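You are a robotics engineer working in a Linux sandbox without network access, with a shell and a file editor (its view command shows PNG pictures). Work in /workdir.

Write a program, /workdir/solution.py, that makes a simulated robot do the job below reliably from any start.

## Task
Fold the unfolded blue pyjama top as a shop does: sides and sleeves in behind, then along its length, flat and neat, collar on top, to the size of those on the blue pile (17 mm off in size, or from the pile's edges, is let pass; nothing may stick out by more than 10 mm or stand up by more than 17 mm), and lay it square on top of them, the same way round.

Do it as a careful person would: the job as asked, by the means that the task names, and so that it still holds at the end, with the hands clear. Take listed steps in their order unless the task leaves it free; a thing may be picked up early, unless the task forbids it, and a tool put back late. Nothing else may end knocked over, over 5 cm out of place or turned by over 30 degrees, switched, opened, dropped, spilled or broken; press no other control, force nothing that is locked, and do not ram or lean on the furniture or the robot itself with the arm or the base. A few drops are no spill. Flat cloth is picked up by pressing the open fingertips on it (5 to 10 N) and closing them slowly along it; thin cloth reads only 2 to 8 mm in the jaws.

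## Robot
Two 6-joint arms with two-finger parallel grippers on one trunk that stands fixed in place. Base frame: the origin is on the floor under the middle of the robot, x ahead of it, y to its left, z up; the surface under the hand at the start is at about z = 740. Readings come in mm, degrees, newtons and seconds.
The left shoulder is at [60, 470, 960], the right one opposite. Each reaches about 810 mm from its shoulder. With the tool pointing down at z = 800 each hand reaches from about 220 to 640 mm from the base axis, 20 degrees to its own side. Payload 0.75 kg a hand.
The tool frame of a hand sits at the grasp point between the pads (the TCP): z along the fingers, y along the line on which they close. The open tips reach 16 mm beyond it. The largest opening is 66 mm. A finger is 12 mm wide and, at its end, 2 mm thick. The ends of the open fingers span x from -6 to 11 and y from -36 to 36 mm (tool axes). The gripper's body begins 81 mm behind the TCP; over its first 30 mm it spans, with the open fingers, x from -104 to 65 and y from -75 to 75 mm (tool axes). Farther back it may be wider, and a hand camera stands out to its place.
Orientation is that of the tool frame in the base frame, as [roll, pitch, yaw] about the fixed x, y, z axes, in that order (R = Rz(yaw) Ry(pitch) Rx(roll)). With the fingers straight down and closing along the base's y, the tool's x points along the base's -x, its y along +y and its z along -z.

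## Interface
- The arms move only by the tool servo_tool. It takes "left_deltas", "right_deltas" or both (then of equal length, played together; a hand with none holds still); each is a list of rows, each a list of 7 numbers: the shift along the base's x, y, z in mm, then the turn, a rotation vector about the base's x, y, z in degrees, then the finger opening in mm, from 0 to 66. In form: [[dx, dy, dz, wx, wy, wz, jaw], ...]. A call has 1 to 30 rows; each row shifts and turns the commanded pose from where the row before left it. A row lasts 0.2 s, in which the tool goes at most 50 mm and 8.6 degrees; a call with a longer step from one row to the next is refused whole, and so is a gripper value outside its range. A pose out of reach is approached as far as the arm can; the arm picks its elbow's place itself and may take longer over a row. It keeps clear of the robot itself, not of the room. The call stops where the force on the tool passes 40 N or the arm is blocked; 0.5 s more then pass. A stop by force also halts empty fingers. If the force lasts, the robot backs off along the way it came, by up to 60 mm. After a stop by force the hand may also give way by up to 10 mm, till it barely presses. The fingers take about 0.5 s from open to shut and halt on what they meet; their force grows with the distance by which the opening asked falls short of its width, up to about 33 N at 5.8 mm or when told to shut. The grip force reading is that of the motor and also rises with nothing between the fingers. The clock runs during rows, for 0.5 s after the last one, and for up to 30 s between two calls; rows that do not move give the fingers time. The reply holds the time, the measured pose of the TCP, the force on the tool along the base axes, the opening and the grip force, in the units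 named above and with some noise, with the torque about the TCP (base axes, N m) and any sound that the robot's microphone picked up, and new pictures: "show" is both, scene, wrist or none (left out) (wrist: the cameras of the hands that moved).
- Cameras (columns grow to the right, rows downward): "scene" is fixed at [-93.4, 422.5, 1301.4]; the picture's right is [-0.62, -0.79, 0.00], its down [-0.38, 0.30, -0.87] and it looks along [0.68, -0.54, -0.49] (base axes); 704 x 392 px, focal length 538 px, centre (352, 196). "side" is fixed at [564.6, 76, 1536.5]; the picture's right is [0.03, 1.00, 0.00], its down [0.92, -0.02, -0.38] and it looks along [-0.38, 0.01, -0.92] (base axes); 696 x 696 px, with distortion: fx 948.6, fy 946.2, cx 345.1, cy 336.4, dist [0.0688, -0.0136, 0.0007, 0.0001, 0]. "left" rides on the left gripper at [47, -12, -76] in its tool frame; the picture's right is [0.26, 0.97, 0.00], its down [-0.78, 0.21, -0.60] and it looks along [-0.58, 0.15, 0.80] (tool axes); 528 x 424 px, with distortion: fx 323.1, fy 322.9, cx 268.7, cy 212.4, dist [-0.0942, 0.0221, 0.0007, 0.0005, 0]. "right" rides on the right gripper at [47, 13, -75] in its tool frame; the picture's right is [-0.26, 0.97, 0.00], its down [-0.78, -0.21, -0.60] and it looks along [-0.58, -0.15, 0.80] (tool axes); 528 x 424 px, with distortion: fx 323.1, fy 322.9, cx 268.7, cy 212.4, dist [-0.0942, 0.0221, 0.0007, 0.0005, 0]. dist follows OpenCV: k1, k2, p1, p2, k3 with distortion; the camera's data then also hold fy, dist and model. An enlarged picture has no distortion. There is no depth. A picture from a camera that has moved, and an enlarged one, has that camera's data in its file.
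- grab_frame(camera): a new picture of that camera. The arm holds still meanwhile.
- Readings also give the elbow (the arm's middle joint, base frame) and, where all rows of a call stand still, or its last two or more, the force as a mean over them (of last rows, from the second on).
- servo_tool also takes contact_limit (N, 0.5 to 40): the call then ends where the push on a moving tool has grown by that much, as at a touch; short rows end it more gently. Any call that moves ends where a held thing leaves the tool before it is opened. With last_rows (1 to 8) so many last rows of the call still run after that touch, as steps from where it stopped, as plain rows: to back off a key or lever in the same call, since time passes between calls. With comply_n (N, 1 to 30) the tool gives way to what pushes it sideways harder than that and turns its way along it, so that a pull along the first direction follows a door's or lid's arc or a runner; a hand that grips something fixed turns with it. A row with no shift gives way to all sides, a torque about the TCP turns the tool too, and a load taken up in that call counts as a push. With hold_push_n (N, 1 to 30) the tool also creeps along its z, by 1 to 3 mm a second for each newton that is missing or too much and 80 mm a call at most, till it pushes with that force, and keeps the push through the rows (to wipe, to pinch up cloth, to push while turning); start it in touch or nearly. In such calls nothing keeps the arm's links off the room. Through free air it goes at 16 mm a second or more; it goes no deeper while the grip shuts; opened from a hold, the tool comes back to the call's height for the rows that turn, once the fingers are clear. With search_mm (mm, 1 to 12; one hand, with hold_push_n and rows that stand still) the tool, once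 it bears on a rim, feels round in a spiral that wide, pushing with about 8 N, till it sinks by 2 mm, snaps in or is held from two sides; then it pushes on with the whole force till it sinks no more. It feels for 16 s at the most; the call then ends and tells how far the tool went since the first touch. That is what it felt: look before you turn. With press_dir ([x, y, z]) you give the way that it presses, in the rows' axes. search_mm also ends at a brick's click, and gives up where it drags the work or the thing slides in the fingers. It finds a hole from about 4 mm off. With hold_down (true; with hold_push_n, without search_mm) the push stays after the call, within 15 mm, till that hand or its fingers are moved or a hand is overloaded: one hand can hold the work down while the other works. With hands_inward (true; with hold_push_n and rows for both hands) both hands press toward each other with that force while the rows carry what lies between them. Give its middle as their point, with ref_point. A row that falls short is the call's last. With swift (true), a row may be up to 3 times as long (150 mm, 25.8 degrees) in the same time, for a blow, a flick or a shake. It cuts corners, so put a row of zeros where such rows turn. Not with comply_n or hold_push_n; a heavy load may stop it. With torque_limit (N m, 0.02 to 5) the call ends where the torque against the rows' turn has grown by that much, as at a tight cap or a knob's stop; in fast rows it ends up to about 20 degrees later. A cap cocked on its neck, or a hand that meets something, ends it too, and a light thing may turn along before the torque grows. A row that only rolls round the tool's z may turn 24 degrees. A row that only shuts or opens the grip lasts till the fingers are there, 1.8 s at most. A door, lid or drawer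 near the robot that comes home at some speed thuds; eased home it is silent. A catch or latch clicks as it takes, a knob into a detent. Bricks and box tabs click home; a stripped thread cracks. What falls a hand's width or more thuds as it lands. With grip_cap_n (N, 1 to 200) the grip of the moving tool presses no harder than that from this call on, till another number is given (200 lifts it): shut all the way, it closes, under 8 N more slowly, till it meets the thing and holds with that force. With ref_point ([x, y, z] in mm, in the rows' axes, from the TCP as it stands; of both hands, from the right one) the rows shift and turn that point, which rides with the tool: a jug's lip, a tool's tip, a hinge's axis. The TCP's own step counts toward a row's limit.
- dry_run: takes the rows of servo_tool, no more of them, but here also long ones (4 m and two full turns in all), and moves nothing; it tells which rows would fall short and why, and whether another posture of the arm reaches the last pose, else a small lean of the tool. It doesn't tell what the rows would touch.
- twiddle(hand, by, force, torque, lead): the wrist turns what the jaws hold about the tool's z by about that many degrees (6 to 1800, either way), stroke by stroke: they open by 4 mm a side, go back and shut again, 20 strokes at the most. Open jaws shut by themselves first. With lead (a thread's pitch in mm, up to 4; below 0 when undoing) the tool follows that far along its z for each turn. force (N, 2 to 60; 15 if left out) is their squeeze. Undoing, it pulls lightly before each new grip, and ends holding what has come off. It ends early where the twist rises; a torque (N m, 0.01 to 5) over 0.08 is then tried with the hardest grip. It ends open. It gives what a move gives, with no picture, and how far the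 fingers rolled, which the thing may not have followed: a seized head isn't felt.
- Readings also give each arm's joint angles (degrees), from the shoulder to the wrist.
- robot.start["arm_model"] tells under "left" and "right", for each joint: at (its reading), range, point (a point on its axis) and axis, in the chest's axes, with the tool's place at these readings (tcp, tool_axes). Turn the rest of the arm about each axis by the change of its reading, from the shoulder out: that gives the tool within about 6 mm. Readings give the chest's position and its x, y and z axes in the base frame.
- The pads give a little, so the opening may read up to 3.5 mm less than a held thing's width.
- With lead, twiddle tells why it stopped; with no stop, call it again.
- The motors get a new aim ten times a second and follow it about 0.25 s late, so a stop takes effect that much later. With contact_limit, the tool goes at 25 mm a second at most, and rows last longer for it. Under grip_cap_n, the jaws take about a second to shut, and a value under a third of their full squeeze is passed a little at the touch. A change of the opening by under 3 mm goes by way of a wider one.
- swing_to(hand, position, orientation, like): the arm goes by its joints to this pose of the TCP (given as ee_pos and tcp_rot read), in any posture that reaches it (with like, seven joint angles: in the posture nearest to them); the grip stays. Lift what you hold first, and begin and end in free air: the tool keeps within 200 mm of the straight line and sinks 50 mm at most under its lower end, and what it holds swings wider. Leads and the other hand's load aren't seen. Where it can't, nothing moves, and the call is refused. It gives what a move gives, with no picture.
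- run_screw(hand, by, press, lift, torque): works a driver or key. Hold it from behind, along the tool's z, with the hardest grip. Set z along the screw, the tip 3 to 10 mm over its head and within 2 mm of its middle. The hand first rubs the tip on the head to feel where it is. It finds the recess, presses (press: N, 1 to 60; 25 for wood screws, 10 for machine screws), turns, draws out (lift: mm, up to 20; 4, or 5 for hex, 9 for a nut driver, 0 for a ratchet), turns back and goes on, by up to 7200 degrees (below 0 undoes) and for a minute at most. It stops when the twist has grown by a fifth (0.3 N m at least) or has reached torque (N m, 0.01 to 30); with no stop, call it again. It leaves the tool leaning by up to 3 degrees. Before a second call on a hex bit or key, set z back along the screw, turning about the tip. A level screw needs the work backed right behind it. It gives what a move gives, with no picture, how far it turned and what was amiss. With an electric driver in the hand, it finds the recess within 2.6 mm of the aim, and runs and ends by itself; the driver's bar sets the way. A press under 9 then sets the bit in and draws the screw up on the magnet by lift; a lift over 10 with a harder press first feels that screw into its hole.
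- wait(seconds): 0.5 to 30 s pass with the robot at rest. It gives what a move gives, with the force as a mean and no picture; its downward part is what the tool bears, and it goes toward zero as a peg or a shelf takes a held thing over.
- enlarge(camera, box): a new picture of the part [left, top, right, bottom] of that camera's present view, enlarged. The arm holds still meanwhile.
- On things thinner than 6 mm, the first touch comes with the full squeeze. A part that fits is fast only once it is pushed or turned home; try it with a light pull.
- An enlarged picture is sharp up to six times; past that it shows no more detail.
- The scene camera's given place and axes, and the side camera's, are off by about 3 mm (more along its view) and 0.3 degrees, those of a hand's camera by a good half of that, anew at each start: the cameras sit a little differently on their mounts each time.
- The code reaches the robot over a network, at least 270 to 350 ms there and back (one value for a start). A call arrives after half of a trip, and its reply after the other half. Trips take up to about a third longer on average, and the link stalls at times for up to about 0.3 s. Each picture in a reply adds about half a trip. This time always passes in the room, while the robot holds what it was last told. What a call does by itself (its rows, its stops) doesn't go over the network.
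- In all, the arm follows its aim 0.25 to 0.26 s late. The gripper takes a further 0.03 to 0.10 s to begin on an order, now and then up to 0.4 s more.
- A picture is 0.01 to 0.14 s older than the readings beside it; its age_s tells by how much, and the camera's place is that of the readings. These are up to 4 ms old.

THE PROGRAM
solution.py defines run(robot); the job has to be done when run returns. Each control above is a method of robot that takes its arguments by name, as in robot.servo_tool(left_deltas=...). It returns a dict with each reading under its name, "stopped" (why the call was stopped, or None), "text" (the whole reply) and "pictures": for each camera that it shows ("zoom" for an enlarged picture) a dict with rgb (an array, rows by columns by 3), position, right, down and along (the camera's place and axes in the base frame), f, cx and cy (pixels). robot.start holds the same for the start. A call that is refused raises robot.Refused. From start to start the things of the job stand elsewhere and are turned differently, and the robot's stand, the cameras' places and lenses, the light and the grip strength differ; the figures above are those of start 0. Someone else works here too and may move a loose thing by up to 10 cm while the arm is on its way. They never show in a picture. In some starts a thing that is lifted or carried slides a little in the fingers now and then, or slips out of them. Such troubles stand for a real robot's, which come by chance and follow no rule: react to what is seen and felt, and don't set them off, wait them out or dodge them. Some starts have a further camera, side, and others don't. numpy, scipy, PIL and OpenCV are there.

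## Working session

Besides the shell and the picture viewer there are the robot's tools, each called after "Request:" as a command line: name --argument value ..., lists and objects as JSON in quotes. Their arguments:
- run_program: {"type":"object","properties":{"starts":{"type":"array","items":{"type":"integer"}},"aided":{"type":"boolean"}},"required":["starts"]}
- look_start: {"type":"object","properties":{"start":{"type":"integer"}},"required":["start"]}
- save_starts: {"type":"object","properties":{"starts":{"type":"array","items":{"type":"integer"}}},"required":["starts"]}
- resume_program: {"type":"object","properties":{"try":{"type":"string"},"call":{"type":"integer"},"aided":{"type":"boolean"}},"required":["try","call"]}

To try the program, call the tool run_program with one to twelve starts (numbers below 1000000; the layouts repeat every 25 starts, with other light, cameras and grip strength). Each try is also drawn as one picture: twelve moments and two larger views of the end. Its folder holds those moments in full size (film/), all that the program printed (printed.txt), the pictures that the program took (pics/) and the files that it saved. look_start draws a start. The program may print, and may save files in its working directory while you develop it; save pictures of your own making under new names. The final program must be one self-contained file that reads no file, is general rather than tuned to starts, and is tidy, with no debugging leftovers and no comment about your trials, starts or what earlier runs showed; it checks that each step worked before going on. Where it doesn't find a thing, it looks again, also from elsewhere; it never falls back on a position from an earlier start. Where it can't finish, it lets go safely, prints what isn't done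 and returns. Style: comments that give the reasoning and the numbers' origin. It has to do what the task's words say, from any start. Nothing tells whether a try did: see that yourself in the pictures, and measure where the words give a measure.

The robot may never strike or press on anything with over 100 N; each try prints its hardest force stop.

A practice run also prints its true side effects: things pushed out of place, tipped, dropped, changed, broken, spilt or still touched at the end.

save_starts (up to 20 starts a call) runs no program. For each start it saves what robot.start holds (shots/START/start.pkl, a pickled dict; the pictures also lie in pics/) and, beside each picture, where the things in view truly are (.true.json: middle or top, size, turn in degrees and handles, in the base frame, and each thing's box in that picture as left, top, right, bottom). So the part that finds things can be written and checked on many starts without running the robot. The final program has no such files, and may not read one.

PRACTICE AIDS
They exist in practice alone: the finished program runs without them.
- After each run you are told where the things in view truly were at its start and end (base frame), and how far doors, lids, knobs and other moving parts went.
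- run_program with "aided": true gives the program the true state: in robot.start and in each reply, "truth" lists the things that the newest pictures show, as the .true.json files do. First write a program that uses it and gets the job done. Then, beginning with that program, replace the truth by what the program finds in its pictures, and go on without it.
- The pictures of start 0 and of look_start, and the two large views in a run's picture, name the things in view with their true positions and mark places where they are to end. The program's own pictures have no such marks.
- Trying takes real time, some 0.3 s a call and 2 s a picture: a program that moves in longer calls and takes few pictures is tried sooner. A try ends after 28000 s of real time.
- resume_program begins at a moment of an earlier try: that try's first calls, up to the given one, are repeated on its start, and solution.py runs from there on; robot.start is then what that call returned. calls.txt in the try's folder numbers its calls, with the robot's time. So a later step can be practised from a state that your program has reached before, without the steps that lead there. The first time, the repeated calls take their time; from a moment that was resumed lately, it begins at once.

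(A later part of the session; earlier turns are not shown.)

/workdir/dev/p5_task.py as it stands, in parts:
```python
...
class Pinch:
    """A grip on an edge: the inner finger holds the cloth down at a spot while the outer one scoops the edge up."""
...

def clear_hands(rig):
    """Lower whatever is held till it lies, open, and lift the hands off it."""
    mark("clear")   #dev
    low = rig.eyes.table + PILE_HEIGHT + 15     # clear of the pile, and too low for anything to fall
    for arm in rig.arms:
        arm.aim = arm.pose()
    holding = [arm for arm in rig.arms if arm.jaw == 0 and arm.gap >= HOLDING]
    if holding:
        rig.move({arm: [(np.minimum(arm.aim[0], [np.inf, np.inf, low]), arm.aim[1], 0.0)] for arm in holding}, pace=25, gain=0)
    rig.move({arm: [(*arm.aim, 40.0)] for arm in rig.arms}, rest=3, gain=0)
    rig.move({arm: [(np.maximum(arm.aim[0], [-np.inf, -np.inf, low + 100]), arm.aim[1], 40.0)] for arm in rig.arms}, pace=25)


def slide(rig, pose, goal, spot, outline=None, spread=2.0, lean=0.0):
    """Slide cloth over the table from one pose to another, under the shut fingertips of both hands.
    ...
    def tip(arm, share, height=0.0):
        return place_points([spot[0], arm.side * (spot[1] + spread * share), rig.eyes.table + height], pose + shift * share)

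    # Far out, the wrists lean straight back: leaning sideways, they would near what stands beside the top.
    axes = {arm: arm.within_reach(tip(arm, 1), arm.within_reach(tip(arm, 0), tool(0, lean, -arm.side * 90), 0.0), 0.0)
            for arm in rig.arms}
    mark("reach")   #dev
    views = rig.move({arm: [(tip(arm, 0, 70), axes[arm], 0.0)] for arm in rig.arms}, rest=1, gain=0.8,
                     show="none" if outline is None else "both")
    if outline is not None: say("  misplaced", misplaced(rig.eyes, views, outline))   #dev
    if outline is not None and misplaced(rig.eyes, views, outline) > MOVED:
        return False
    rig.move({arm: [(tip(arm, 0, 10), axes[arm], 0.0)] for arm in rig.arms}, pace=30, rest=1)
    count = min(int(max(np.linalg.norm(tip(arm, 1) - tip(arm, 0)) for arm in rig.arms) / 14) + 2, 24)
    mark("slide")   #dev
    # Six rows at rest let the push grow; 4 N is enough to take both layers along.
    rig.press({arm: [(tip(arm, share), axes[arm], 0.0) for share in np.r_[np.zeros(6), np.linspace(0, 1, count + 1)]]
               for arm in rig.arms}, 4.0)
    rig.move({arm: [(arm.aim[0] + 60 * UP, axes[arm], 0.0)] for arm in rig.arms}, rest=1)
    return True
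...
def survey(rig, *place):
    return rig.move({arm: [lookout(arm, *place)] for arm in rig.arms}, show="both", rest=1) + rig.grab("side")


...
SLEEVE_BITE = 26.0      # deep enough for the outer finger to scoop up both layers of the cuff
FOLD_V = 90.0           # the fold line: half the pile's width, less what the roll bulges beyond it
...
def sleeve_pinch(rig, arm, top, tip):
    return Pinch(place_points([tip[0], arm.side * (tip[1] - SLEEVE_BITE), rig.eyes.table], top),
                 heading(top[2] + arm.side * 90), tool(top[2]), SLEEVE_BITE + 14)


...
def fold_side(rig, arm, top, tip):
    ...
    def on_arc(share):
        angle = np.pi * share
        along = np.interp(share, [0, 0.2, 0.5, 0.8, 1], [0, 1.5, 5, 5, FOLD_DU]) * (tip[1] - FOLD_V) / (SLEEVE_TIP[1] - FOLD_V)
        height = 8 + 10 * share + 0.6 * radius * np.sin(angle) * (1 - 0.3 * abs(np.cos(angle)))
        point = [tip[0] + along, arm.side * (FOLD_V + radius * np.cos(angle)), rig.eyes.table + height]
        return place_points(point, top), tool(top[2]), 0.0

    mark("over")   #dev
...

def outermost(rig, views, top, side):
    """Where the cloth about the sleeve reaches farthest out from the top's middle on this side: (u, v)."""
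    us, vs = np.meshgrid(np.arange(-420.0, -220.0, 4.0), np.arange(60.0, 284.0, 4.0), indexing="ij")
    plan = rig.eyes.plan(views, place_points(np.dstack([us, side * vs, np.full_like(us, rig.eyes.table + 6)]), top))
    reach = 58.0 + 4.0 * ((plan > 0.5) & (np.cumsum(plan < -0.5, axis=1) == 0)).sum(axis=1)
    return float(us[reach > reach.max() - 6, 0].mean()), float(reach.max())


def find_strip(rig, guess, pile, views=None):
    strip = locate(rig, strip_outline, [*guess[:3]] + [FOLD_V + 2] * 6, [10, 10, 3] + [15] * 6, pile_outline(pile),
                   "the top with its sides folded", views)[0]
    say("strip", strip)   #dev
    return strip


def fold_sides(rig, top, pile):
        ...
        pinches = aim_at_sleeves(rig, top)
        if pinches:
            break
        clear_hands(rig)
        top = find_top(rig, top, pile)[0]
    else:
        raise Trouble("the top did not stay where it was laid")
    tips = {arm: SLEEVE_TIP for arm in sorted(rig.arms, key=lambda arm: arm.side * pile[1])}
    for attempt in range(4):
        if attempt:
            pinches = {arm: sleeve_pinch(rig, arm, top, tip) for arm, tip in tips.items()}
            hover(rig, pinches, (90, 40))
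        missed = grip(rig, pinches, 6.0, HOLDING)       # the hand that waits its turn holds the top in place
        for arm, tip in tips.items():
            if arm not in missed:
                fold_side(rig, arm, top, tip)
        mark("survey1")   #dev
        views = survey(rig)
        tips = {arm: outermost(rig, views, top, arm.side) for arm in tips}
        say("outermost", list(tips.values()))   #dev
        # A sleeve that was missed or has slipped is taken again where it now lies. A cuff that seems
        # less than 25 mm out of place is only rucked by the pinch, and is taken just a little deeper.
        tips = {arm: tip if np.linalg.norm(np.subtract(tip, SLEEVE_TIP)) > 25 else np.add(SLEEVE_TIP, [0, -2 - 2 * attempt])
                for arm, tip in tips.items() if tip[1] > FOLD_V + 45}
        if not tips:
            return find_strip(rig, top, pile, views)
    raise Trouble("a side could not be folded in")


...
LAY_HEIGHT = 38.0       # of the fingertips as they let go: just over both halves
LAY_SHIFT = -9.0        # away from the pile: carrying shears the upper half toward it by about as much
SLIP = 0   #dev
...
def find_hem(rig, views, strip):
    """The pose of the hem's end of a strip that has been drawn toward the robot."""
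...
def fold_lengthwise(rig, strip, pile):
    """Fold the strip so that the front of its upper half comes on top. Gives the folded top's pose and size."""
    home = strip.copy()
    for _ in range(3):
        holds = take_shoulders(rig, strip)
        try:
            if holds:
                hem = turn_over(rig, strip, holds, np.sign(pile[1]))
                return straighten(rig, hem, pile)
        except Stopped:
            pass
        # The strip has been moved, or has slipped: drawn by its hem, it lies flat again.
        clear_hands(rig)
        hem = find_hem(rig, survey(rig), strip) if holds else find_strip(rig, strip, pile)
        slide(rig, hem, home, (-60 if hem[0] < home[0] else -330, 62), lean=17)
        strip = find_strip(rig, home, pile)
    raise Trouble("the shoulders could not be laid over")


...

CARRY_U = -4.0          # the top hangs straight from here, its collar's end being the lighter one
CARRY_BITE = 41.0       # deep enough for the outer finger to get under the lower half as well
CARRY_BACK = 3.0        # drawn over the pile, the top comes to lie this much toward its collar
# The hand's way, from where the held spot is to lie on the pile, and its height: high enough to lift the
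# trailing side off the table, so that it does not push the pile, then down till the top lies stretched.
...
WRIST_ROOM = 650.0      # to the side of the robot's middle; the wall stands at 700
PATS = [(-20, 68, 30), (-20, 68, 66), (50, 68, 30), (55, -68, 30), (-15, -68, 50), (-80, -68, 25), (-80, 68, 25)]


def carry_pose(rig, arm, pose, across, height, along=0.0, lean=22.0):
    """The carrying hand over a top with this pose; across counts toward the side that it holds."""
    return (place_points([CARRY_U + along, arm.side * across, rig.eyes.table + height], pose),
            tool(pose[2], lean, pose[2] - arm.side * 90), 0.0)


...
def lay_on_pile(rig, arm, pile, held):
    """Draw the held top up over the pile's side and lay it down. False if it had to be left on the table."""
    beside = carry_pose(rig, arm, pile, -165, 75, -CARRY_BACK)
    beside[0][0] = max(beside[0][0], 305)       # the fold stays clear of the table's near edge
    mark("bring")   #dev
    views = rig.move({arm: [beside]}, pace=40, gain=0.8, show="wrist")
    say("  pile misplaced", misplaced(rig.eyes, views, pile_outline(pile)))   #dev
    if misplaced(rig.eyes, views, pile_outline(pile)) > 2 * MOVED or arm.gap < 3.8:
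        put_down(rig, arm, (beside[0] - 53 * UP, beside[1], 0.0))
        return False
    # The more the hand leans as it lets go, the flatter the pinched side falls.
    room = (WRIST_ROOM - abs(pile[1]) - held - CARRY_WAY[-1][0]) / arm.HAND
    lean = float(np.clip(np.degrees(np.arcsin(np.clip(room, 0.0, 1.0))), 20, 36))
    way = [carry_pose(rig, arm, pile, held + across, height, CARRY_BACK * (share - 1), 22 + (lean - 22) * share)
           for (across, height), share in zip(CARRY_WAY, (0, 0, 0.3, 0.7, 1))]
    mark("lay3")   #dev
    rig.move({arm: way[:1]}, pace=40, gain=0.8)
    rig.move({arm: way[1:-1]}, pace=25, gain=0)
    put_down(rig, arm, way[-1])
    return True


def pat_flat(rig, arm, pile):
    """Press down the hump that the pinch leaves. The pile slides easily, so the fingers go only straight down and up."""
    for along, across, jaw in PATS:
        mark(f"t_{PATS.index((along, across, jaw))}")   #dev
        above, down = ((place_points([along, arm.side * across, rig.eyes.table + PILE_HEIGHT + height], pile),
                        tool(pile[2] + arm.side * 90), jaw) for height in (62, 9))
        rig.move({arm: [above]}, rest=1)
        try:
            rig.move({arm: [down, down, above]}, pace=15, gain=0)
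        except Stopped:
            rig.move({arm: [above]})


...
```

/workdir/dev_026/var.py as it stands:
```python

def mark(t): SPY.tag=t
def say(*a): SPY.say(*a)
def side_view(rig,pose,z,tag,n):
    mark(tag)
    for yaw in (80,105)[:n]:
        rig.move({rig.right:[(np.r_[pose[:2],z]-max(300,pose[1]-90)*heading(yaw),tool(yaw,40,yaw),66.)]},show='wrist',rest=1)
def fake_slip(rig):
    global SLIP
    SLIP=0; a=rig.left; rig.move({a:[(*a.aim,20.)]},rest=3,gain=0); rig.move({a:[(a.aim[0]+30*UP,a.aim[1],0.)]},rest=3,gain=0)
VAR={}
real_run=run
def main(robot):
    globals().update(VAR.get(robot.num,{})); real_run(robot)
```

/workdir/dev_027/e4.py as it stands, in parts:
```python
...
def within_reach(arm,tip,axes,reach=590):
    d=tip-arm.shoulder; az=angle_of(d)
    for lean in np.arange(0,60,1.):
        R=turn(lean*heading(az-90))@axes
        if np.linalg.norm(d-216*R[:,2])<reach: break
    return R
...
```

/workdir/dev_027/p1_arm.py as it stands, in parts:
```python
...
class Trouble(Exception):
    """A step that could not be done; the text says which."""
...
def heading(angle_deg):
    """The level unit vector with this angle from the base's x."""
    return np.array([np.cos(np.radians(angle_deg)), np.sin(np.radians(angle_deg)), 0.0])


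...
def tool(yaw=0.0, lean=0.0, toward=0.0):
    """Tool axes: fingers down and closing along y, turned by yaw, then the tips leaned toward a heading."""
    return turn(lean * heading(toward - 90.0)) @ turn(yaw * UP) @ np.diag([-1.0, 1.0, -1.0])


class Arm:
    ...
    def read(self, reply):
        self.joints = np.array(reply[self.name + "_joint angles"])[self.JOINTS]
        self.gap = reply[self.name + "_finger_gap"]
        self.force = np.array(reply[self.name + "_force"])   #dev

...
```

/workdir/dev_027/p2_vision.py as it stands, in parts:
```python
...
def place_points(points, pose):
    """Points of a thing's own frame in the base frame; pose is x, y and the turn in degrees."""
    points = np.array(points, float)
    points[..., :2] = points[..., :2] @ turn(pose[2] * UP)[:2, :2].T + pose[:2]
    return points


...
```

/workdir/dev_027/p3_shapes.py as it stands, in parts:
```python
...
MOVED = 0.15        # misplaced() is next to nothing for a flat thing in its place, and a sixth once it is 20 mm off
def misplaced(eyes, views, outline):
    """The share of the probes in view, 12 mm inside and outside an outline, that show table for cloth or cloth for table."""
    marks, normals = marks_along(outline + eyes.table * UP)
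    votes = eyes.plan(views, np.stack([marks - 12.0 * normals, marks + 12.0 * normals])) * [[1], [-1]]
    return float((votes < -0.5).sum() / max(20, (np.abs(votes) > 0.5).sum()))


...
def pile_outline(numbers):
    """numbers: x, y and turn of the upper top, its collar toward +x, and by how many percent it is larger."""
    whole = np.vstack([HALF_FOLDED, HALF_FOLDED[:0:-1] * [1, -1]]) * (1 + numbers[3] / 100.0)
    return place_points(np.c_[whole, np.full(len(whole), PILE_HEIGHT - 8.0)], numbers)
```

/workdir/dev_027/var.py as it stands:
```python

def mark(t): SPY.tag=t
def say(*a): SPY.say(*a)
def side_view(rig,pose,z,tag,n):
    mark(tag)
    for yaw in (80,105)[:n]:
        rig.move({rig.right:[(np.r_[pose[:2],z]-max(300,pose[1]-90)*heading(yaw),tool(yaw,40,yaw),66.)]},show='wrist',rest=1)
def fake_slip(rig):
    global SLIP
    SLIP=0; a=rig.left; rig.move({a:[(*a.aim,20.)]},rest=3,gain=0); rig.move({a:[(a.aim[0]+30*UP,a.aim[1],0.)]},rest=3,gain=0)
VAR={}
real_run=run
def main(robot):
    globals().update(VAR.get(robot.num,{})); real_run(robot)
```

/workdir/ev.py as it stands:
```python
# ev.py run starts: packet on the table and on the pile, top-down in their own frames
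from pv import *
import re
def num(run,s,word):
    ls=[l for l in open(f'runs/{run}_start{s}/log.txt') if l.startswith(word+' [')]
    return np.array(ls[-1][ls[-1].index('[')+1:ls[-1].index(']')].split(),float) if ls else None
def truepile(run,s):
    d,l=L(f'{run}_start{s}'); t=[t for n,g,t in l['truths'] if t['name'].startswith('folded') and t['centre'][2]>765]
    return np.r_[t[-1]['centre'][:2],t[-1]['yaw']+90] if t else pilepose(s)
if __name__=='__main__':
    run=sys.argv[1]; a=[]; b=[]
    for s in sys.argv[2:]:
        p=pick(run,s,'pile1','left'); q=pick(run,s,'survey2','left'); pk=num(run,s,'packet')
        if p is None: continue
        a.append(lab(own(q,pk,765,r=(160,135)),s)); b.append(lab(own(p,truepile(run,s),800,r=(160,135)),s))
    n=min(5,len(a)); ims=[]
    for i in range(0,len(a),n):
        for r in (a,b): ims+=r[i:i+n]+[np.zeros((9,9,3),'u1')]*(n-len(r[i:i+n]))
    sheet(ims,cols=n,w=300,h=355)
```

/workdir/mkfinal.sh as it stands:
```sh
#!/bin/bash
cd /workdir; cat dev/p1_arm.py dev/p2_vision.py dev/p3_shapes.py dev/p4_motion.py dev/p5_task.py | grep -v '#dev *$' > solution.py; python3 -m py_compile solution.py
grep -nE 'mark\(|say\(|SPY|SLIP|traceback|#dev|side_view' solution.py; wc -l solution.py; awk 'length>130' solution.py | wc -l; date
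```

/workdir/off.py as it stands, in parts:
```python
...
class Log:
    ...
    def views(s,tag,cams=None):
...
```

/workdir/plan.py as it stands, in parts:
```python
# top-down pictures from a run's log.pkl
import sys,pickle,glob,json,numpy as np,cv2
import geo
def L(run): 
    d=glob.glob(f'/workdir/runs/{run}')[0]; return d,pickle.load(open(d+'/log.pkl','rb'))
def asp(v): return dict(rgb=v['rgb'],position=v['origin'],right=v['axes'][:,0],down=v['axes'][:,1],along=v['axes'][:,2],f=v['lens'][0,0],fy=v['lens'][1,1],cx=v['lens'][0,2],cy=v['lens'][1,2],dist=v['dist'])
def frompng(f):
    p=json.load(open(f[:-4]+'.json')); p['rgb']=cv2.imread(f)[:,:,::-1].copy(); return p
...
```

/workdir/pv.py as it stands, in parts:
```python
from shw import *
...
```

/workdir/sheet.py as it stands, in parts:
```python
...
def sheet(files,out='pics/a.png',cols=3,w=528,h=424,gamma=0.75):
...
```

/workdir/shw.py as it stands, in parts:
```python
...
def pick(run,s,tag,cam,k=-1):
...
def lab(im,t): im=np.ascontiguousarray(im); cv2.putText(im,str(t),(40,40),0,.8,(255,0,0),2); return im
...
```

```bash
cd /workdir && cat off.py; cat > t_low.py <<'EOF'
from off import *
import glob
from ev import num
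def om(eyes,views,top,side,st):
    us, vs = np.meshgrid(np.arange(*st, 4.0), np.arange(60.0, 284.0, 4.0), indexing="ij")
    plan = eyes.plan(views, place_points(np.dstack([us, side * vs, np.full_like(us, eyes.table + 6)]), top))
    reach = 58.0 + 4.0 * ((plan > 0.5) & (np.cumsum(plan < -0.5, axis=1) == 0)).sum(axis=1)
    return int(us[reach > reach.max() - 6, 0].mean()), int(reach.max())
for run in sys.argv[1:]:
  out=[]
  for d in sorted(glob.glob(f'runs/{run}_start*')):
    s=d.split('start')[1]; L=Log(run,s); sq=num(run,s,'squared'); V=L.views('survey1'); n=max(v.n for v in V if v.arm is not None and v.n<=min(w.n for w in L.views('survey2')))
    ns=sorted({v.n for v in V if v.arm is not None})
    V=[v for v in V if v.n in (n,n+1)]
    out.append(f"{s}:{om(L.eyes,V,sq,1,(-100.,-40.))[1]}/{om(L.eyes,V,sq,-1,(-100.,-40.))[1]}")
  print(run,*out)
EOF
python3 t_low.py 026 028 029
```

```text
# offline: rebuild Eyes and Views from a run's log
import pickle,numpy as np,glob,sys
g={}
exec(''.join(open(f'/workdir/dev/{f}.py').read() for f in ('p1_arm','p2_vision','p3_shapes','p4_motion')),g)
globals().update({k:v for k,v in g.items() if not k.startswith('__')})
np.set_printoptions(precision=1,suppress=True,linewidth=200)
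class Log:
    def __init__(s,run,start):
        s.l=pickle.load(open(f'/workdir/runs/{run}_start{start}/log.pkl','rb')); st=pickle.load(open(f'/workdir/shots/{int(start)%25}/start.pkl','rb'))
        s.arms={h:Arm(h,st) for h in('left','right')}; s.eyes=Eyes(st,s.arms); s.eyes.cast=s.l['cast']
    def views(s,tag,cams=None):
        out=[]
        for v in s.l['views']:
            if v['tag']==tag and (cams is None or v['camera'] in cams):
                w=View.__new__(View); w.camera=v['camera']; w.arm=None; w.rgb=v['rgb']; w.lens=v['lens']; w.dist=v['dist']; w.given=(v['origin'],v['axes']); w.n=v['n']
                w.segment(s.eyes.cast[w.camera]); out.append(w)
                if (w.camera,'mount') not in s.eyes.slots: s.eyes.slots[w.camera,'mount']=s.eyes.slots['scene','mount']
        s.eyes.errors[s.eyes.slots['table']]=s.l['errors'][-1]
        s.eyes.place(out); return out
    def truth(s,tag,name='unf',k=-1):
        return [t for n,g_,t in s.l['truths'] if g_==tag and t['name'].startswith(name)][k]Traceback (most recent call last):
  File "/workdir/t_low.py", line 12, in <module>
    s=d.split('start')[1]; L=Log(run,s); sq=num(run,s,'squared'); V=L.views('survey1'); n=max(v.n for v in V if v.arm is not None and v.n<=min(w.n for w in L.views('survey2')))
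                                                                                          ~~~^^^^^^^^^^^^^^^^^^^^^^^^^^^^^^^^^^^^^^^^^^^^^^^^^^^^^^^^^^^^^^^^^^^^^^^^^^^^^^^^^^^
ValueError: max() iterable argument is empty
```

```bash
cd /workdir && python3 - <<'EOF'
import re
t=open('t_low.py').read()
t=t.replace("n=max(v.n for v in V if v.arm is not None and v.n<=min(w.n for w in L.views('survey2')))","n=max(v.n for v in V if v.camera=='left' and v.n<min(w['n'] for w in L.l['views'] if w['tag'] in('raise',)) and v.n<=[w['n'] for w in L.l['views'] if w['tag']=='survey1' and w['camera']=='scene'][-1])").replace("    ns=sorted({v.n for v in V if v.arm is not None})\n","")
open('t_low.py','w').write(t)
EOF
python3 t_low.py 026 028 029
```

```text
026 675:86/82 676:86/94 677:82/94 679:86/86 680:86/86 681:82/90 684:86/82 687:86/86 689:90/86 691:82/86 693:86/86 697:86/94
028 725:90/90 726:98/86 727:86/94 729:86/94 730:82/98 731:86/98 734:90/94 735:86/94 737:86/86 740:94/86 741:94/86 747:86/86
029 750:98/94 751:86/86 752:82/98 753:86/86 754:82/78 755:86/86 756:86/86 757:86/98 758:166/78 759:86/86 760:82/98 761:90/82
```

```bash
cd /workdir && cp -r dev dev_029 && grep -h 'pile misplaced' runs/02[689]_start*/log.txt | awk '{printf "%.2f ",$3}'; echo; grep -h '^placed' runs/02[689]_start*/log.txt | awk '{printf "%.2f/%.2f ",$(NF-1),$NF}'; echo
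python3 - <<'EOF'
p='dev/p5_task.py'; t=open(p).read()
def rep(a,b):
    global t
    assert t.count(a)==1,(t.count(a),a)
    t=t.replace(a,b)
rep('''def outermost(rig, views, top, side):
    """Where the cloth about the sleeve reaches farthest out from the top's middle on this side: (u, v)."""
    us, vs = np.meshgrid(np.arange(-420.0, -220.0, 4.0), np.arange(60.0, 284.0, 4.0), indexing="ij")
    plan = rig.eyes.plan(views, place_points(np.dstack([us, side * vs, np.full_like(us, rig.eyes.table + 6)]), top))
    reach = 58.0 + 4.0 * ((plan > 0.5) & (np.cumsum(plan < -0.5, axis=1) == 0)).sum(axis=1)
    return float(us[reach > reach.max() - 6, 0].mean()), float(reach.max())
''','''def left_out(rig, views, top, side):
    """The farthest point (u, v) of what still lies beyond the fold line on this side; None if it is folded in.

    The sleeve's stretch comes first, as folding it draws the rest in too, and then the hem's.
    """
    for first, last, allowed in ((-420.0, -220.0, 45), (-100.0, -40.0, 25)):
        us, vs = np.meshgrid(np.arange(first, last, 4.0), np.arange(60.0, 284.0, 4.0), indexing="ij")
        plan = rig.eyes.plan(views, place_points(np.dstack([us, side * vs, np.full_like(us, rig.eyes.table + 6)]), top))
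        reach = 58.0 + 4.0 * ((plan > 0.5) & (np.cumsum(plan < -0.5, axis=1) == 0)).sum(axis=1)
        if reach.max() > FOLD_V + allowed:
            return float(us[reach > reach.max() - 6, 0].mean()), float(reach.max())
    return None
''')
rep('''    for attempt in range(4):
        if attempt:
            pinches = {arm: sleeve_pinch''','''    for attempt in range(5):
        if attempt:
            pinches = {arm: sleeve_pinch''')
rep("tips = {arm: outermost(rig, views, top, arm.side) for arm in tips}","tips = {arm: left_out(rig, views, top, arm.side) for arm in tips}")
rep("for arm, tip in tips.items() if tip[1] > FOLD_V + 45}","for arm, tip in tips.items() if tip}")
rep('''    return Pinch(place_points([tip[0], arm.side * (tip[1] - SLEEVE_BITE), rig.eyes.table], top),
                 heading(top[2] + arm.side * 90), tool(top[2]), SLEEVE_BITE + 14)
''','''    spot = place_points([tip[0], arm.side * (tip[1] - SLEEVE_BITE), rig.eyes.table], top)
    return Pinch(spot, heading(top[2] + arm.side * 90), arm.within_reach(spot, tool(top[2]), top[2]), SLEEVE_BITE + 14)
''')
rep('''        point = [tip[0] + along, arm.side * (FOLD_V + radius * np.cos(angle)), rig.eyes.table + height]
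        return place_points(point, top), tool(top[2]), 0.0
''','''        point = place_points([tip[0] + along, arm.side * (FOLD_V + radius * np.cos(angle)), rig.eyes.table + height], top)
        return point, arm.within_reach(point, tool(top[2]), top[2]), 0.0
''')
rep('''        # The strip has been moved, or has slipped: drawn by its hem, it lies flat again.
        clear_hands(rig)
        hem = find_hem(rig, survey(rig), strip) if holds else find_strip(rig, strip, pile)
        slide(rig, hem, home, (-60 if hem[0] < home[0] else -330, 62), lean=17)
        strip = find_strip(rig, home, pile)
''','''        clear_hands(rig)
        if not holds:       # the strip has been moved: it is brought back by its upper half, to a little short of its place
            strip = find_strip(rig, strip, pile)
            goal = np.r_[min(strip[0], home[0] - 25), home[1:]]
            slide(rig, strip, goal, (-300, 62), lean=17)
            strip = find_strip(rig, goal, pile)
        # Drawn by its hem, a strip that has slipped or is bent lies flat and straight again.
        slide(rig, find_hem(rig, survey(rig), strip), home, (-60, 62), lean=17)
        strip = find_strip(rig, home, pile)
''')
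rep("LAY_SHIFT = -9.0 ","LAY_SHIFT = -10.0")
rep("CARRY_U = -4.0          #","CARRY_U = -10.0         #")
rep("CARRY_BACK = 3.0        # drawn over the pile, the top comes to lie this much toward its collar\n","")
rep('''PATS = [(-20, 68, 30), (-20, 68, 66), (50, 68, 30), (55, -68, 30), (-15, -68, 50), (-80, -68, 25), (-80, 68, 25)]''',
'''# Where the laid top is patted (toward its collar, toward the held side) and with what opening: first
# on the hump that the pinch leaves, then round the rolled sides, where the layers stand highest.
PATS = [(-20, 68, 30), (-20, 68, 66), (50, 68, 30), (55, -68, 30), (-15, -68, 50), (-80, -68, 25), (-80, 68, 25)]''')
rep("def carry_pose(rig, arm, pose, across, height, along=0.0, lean=22.0):","def carry_pose(rig, arm, pose, across, height, lean=22.0):")
rep("[CARRY_U + along, arm.side","[CARRY_U, arm.side")
rep("carry_pose(rig, arm, pile, -165, 75, -CARRY_BACK)","carry_pose(rig, arm, pile, -165, 75)")
rep("height, CARRY_BACK * (share - 1), 22 +","height, 22 +")
rep("pile_outline(pile)) > 2 * MOVED or arm.gap","pile_outline(pile)) > MOVED / 2 or arm.gap")
rep("misplaced(rig.eyes, views, outline) > MOVED:\n        raise Trouble(\"the top does not","misplaced(rig.eyes, views, outline) > MOVED / 2:\n        raise Trouble(\"the top does not")
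rep('"""Press down the hump that the pinch leaves. The pile slides easily,','"""Press the laid top flat. The pile slides easily,')
open(p,'w').write(t)
v=open('dev/var.py').read()
v=v[:v.index("DO={750")]+"DO={775:'pile',776:'sleeve2',777:'strip',778:'stripb',779:'sleeve2'}\n"
open('dev/var.py','w').write(v)
EOF
./mk.sh p5_task var && python3 fake.py 3 | tail -3
```

```text
0.00 0.00 0.00 0.00 0.00 0.00 0.00 0.00 0.00 0.00 0.00 0.00 0.00 0.00 0.00 0.00 0.00 0.00 0.00 0.00 0.00 0.00 0.00 0.00 0.00 0.00 0.00 0.00 0.00 0.00 0.25 0.00 0.00 0.00 0.00 0.07 0.00 
0.96/0.00 0.95/0.00 0.97/0.00 0.98/0.00 0.83/0.02 0.89/0.01 1.00/0.00 0.95/0.00 0.96/0.01 0.97/0.00 0.99/0.00 0.87/0.01 0.94/0.00 0.92/0.00 0.81/0.01 0.98/0.00 0.88/0.01 0.96/0.01 0.97/0.00 0.96/0.00 0.99/0.00 0.91/0.01 0.97/0.01 0.91/0.00 0.98/0.00 0.86/0.00 0.90/0.01 0.89/0.01 0.88/0.01 0.73/0.01 0.76/0.13 0.79/0.00 0.70/0.08 0.91/0.00 0.98/0.00 0.99/0.00 
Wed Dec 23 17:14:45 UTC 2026
Not done: folding the sides in; folding along the length; laying the top square on the pile (a side could not be folded in).
3 [641.0, 420.0] 
   slide (32, 'l', (632, 106, 802), (-22, 75, -81))
```

```bash
cd /workdir && grep -n 'outermost' fake.py; python3 - <<'EOF'
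from shw import *
ims=[lab(pick('029',s,'bring','left',0)['rgb'],s) for s in (756,760,761)]
sheet(ims,cols=3)
EOF
```

```text
14:g['misplaced']=lambda *a:0.; g['outermost']=lambda *a:(-300,90)
```

View /workdir/pics/a.png

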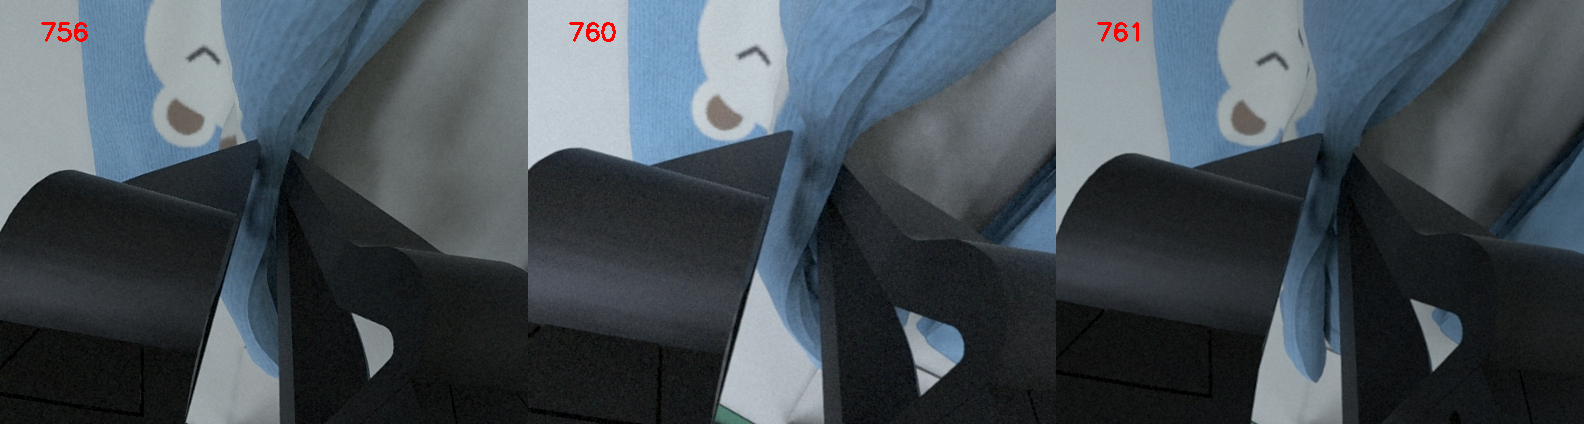

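```bash
cd /workdir && sed -i 's|pile_outline(pile)) > MOVED / 2 or arm.gap|pile_outline(pile)) > MOVED or arm.gap|' dev/p5_task.py && sed -i "s|g\['outermost'\]=lambda \*a:(-300,90)|g['left_out']=lambda *a:None|" fake.py && ./mk.sh p5_task var && python3 fake.py 3 | tail -3
```

```text
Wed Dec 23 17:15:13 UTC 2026
Not done: laying the top square on the pile (the top does not lie neatly on the pile).
3 [641.0, 420.0] 
   slide (32, 'l', (632, 106, 802), (-22, 75, -81))
```

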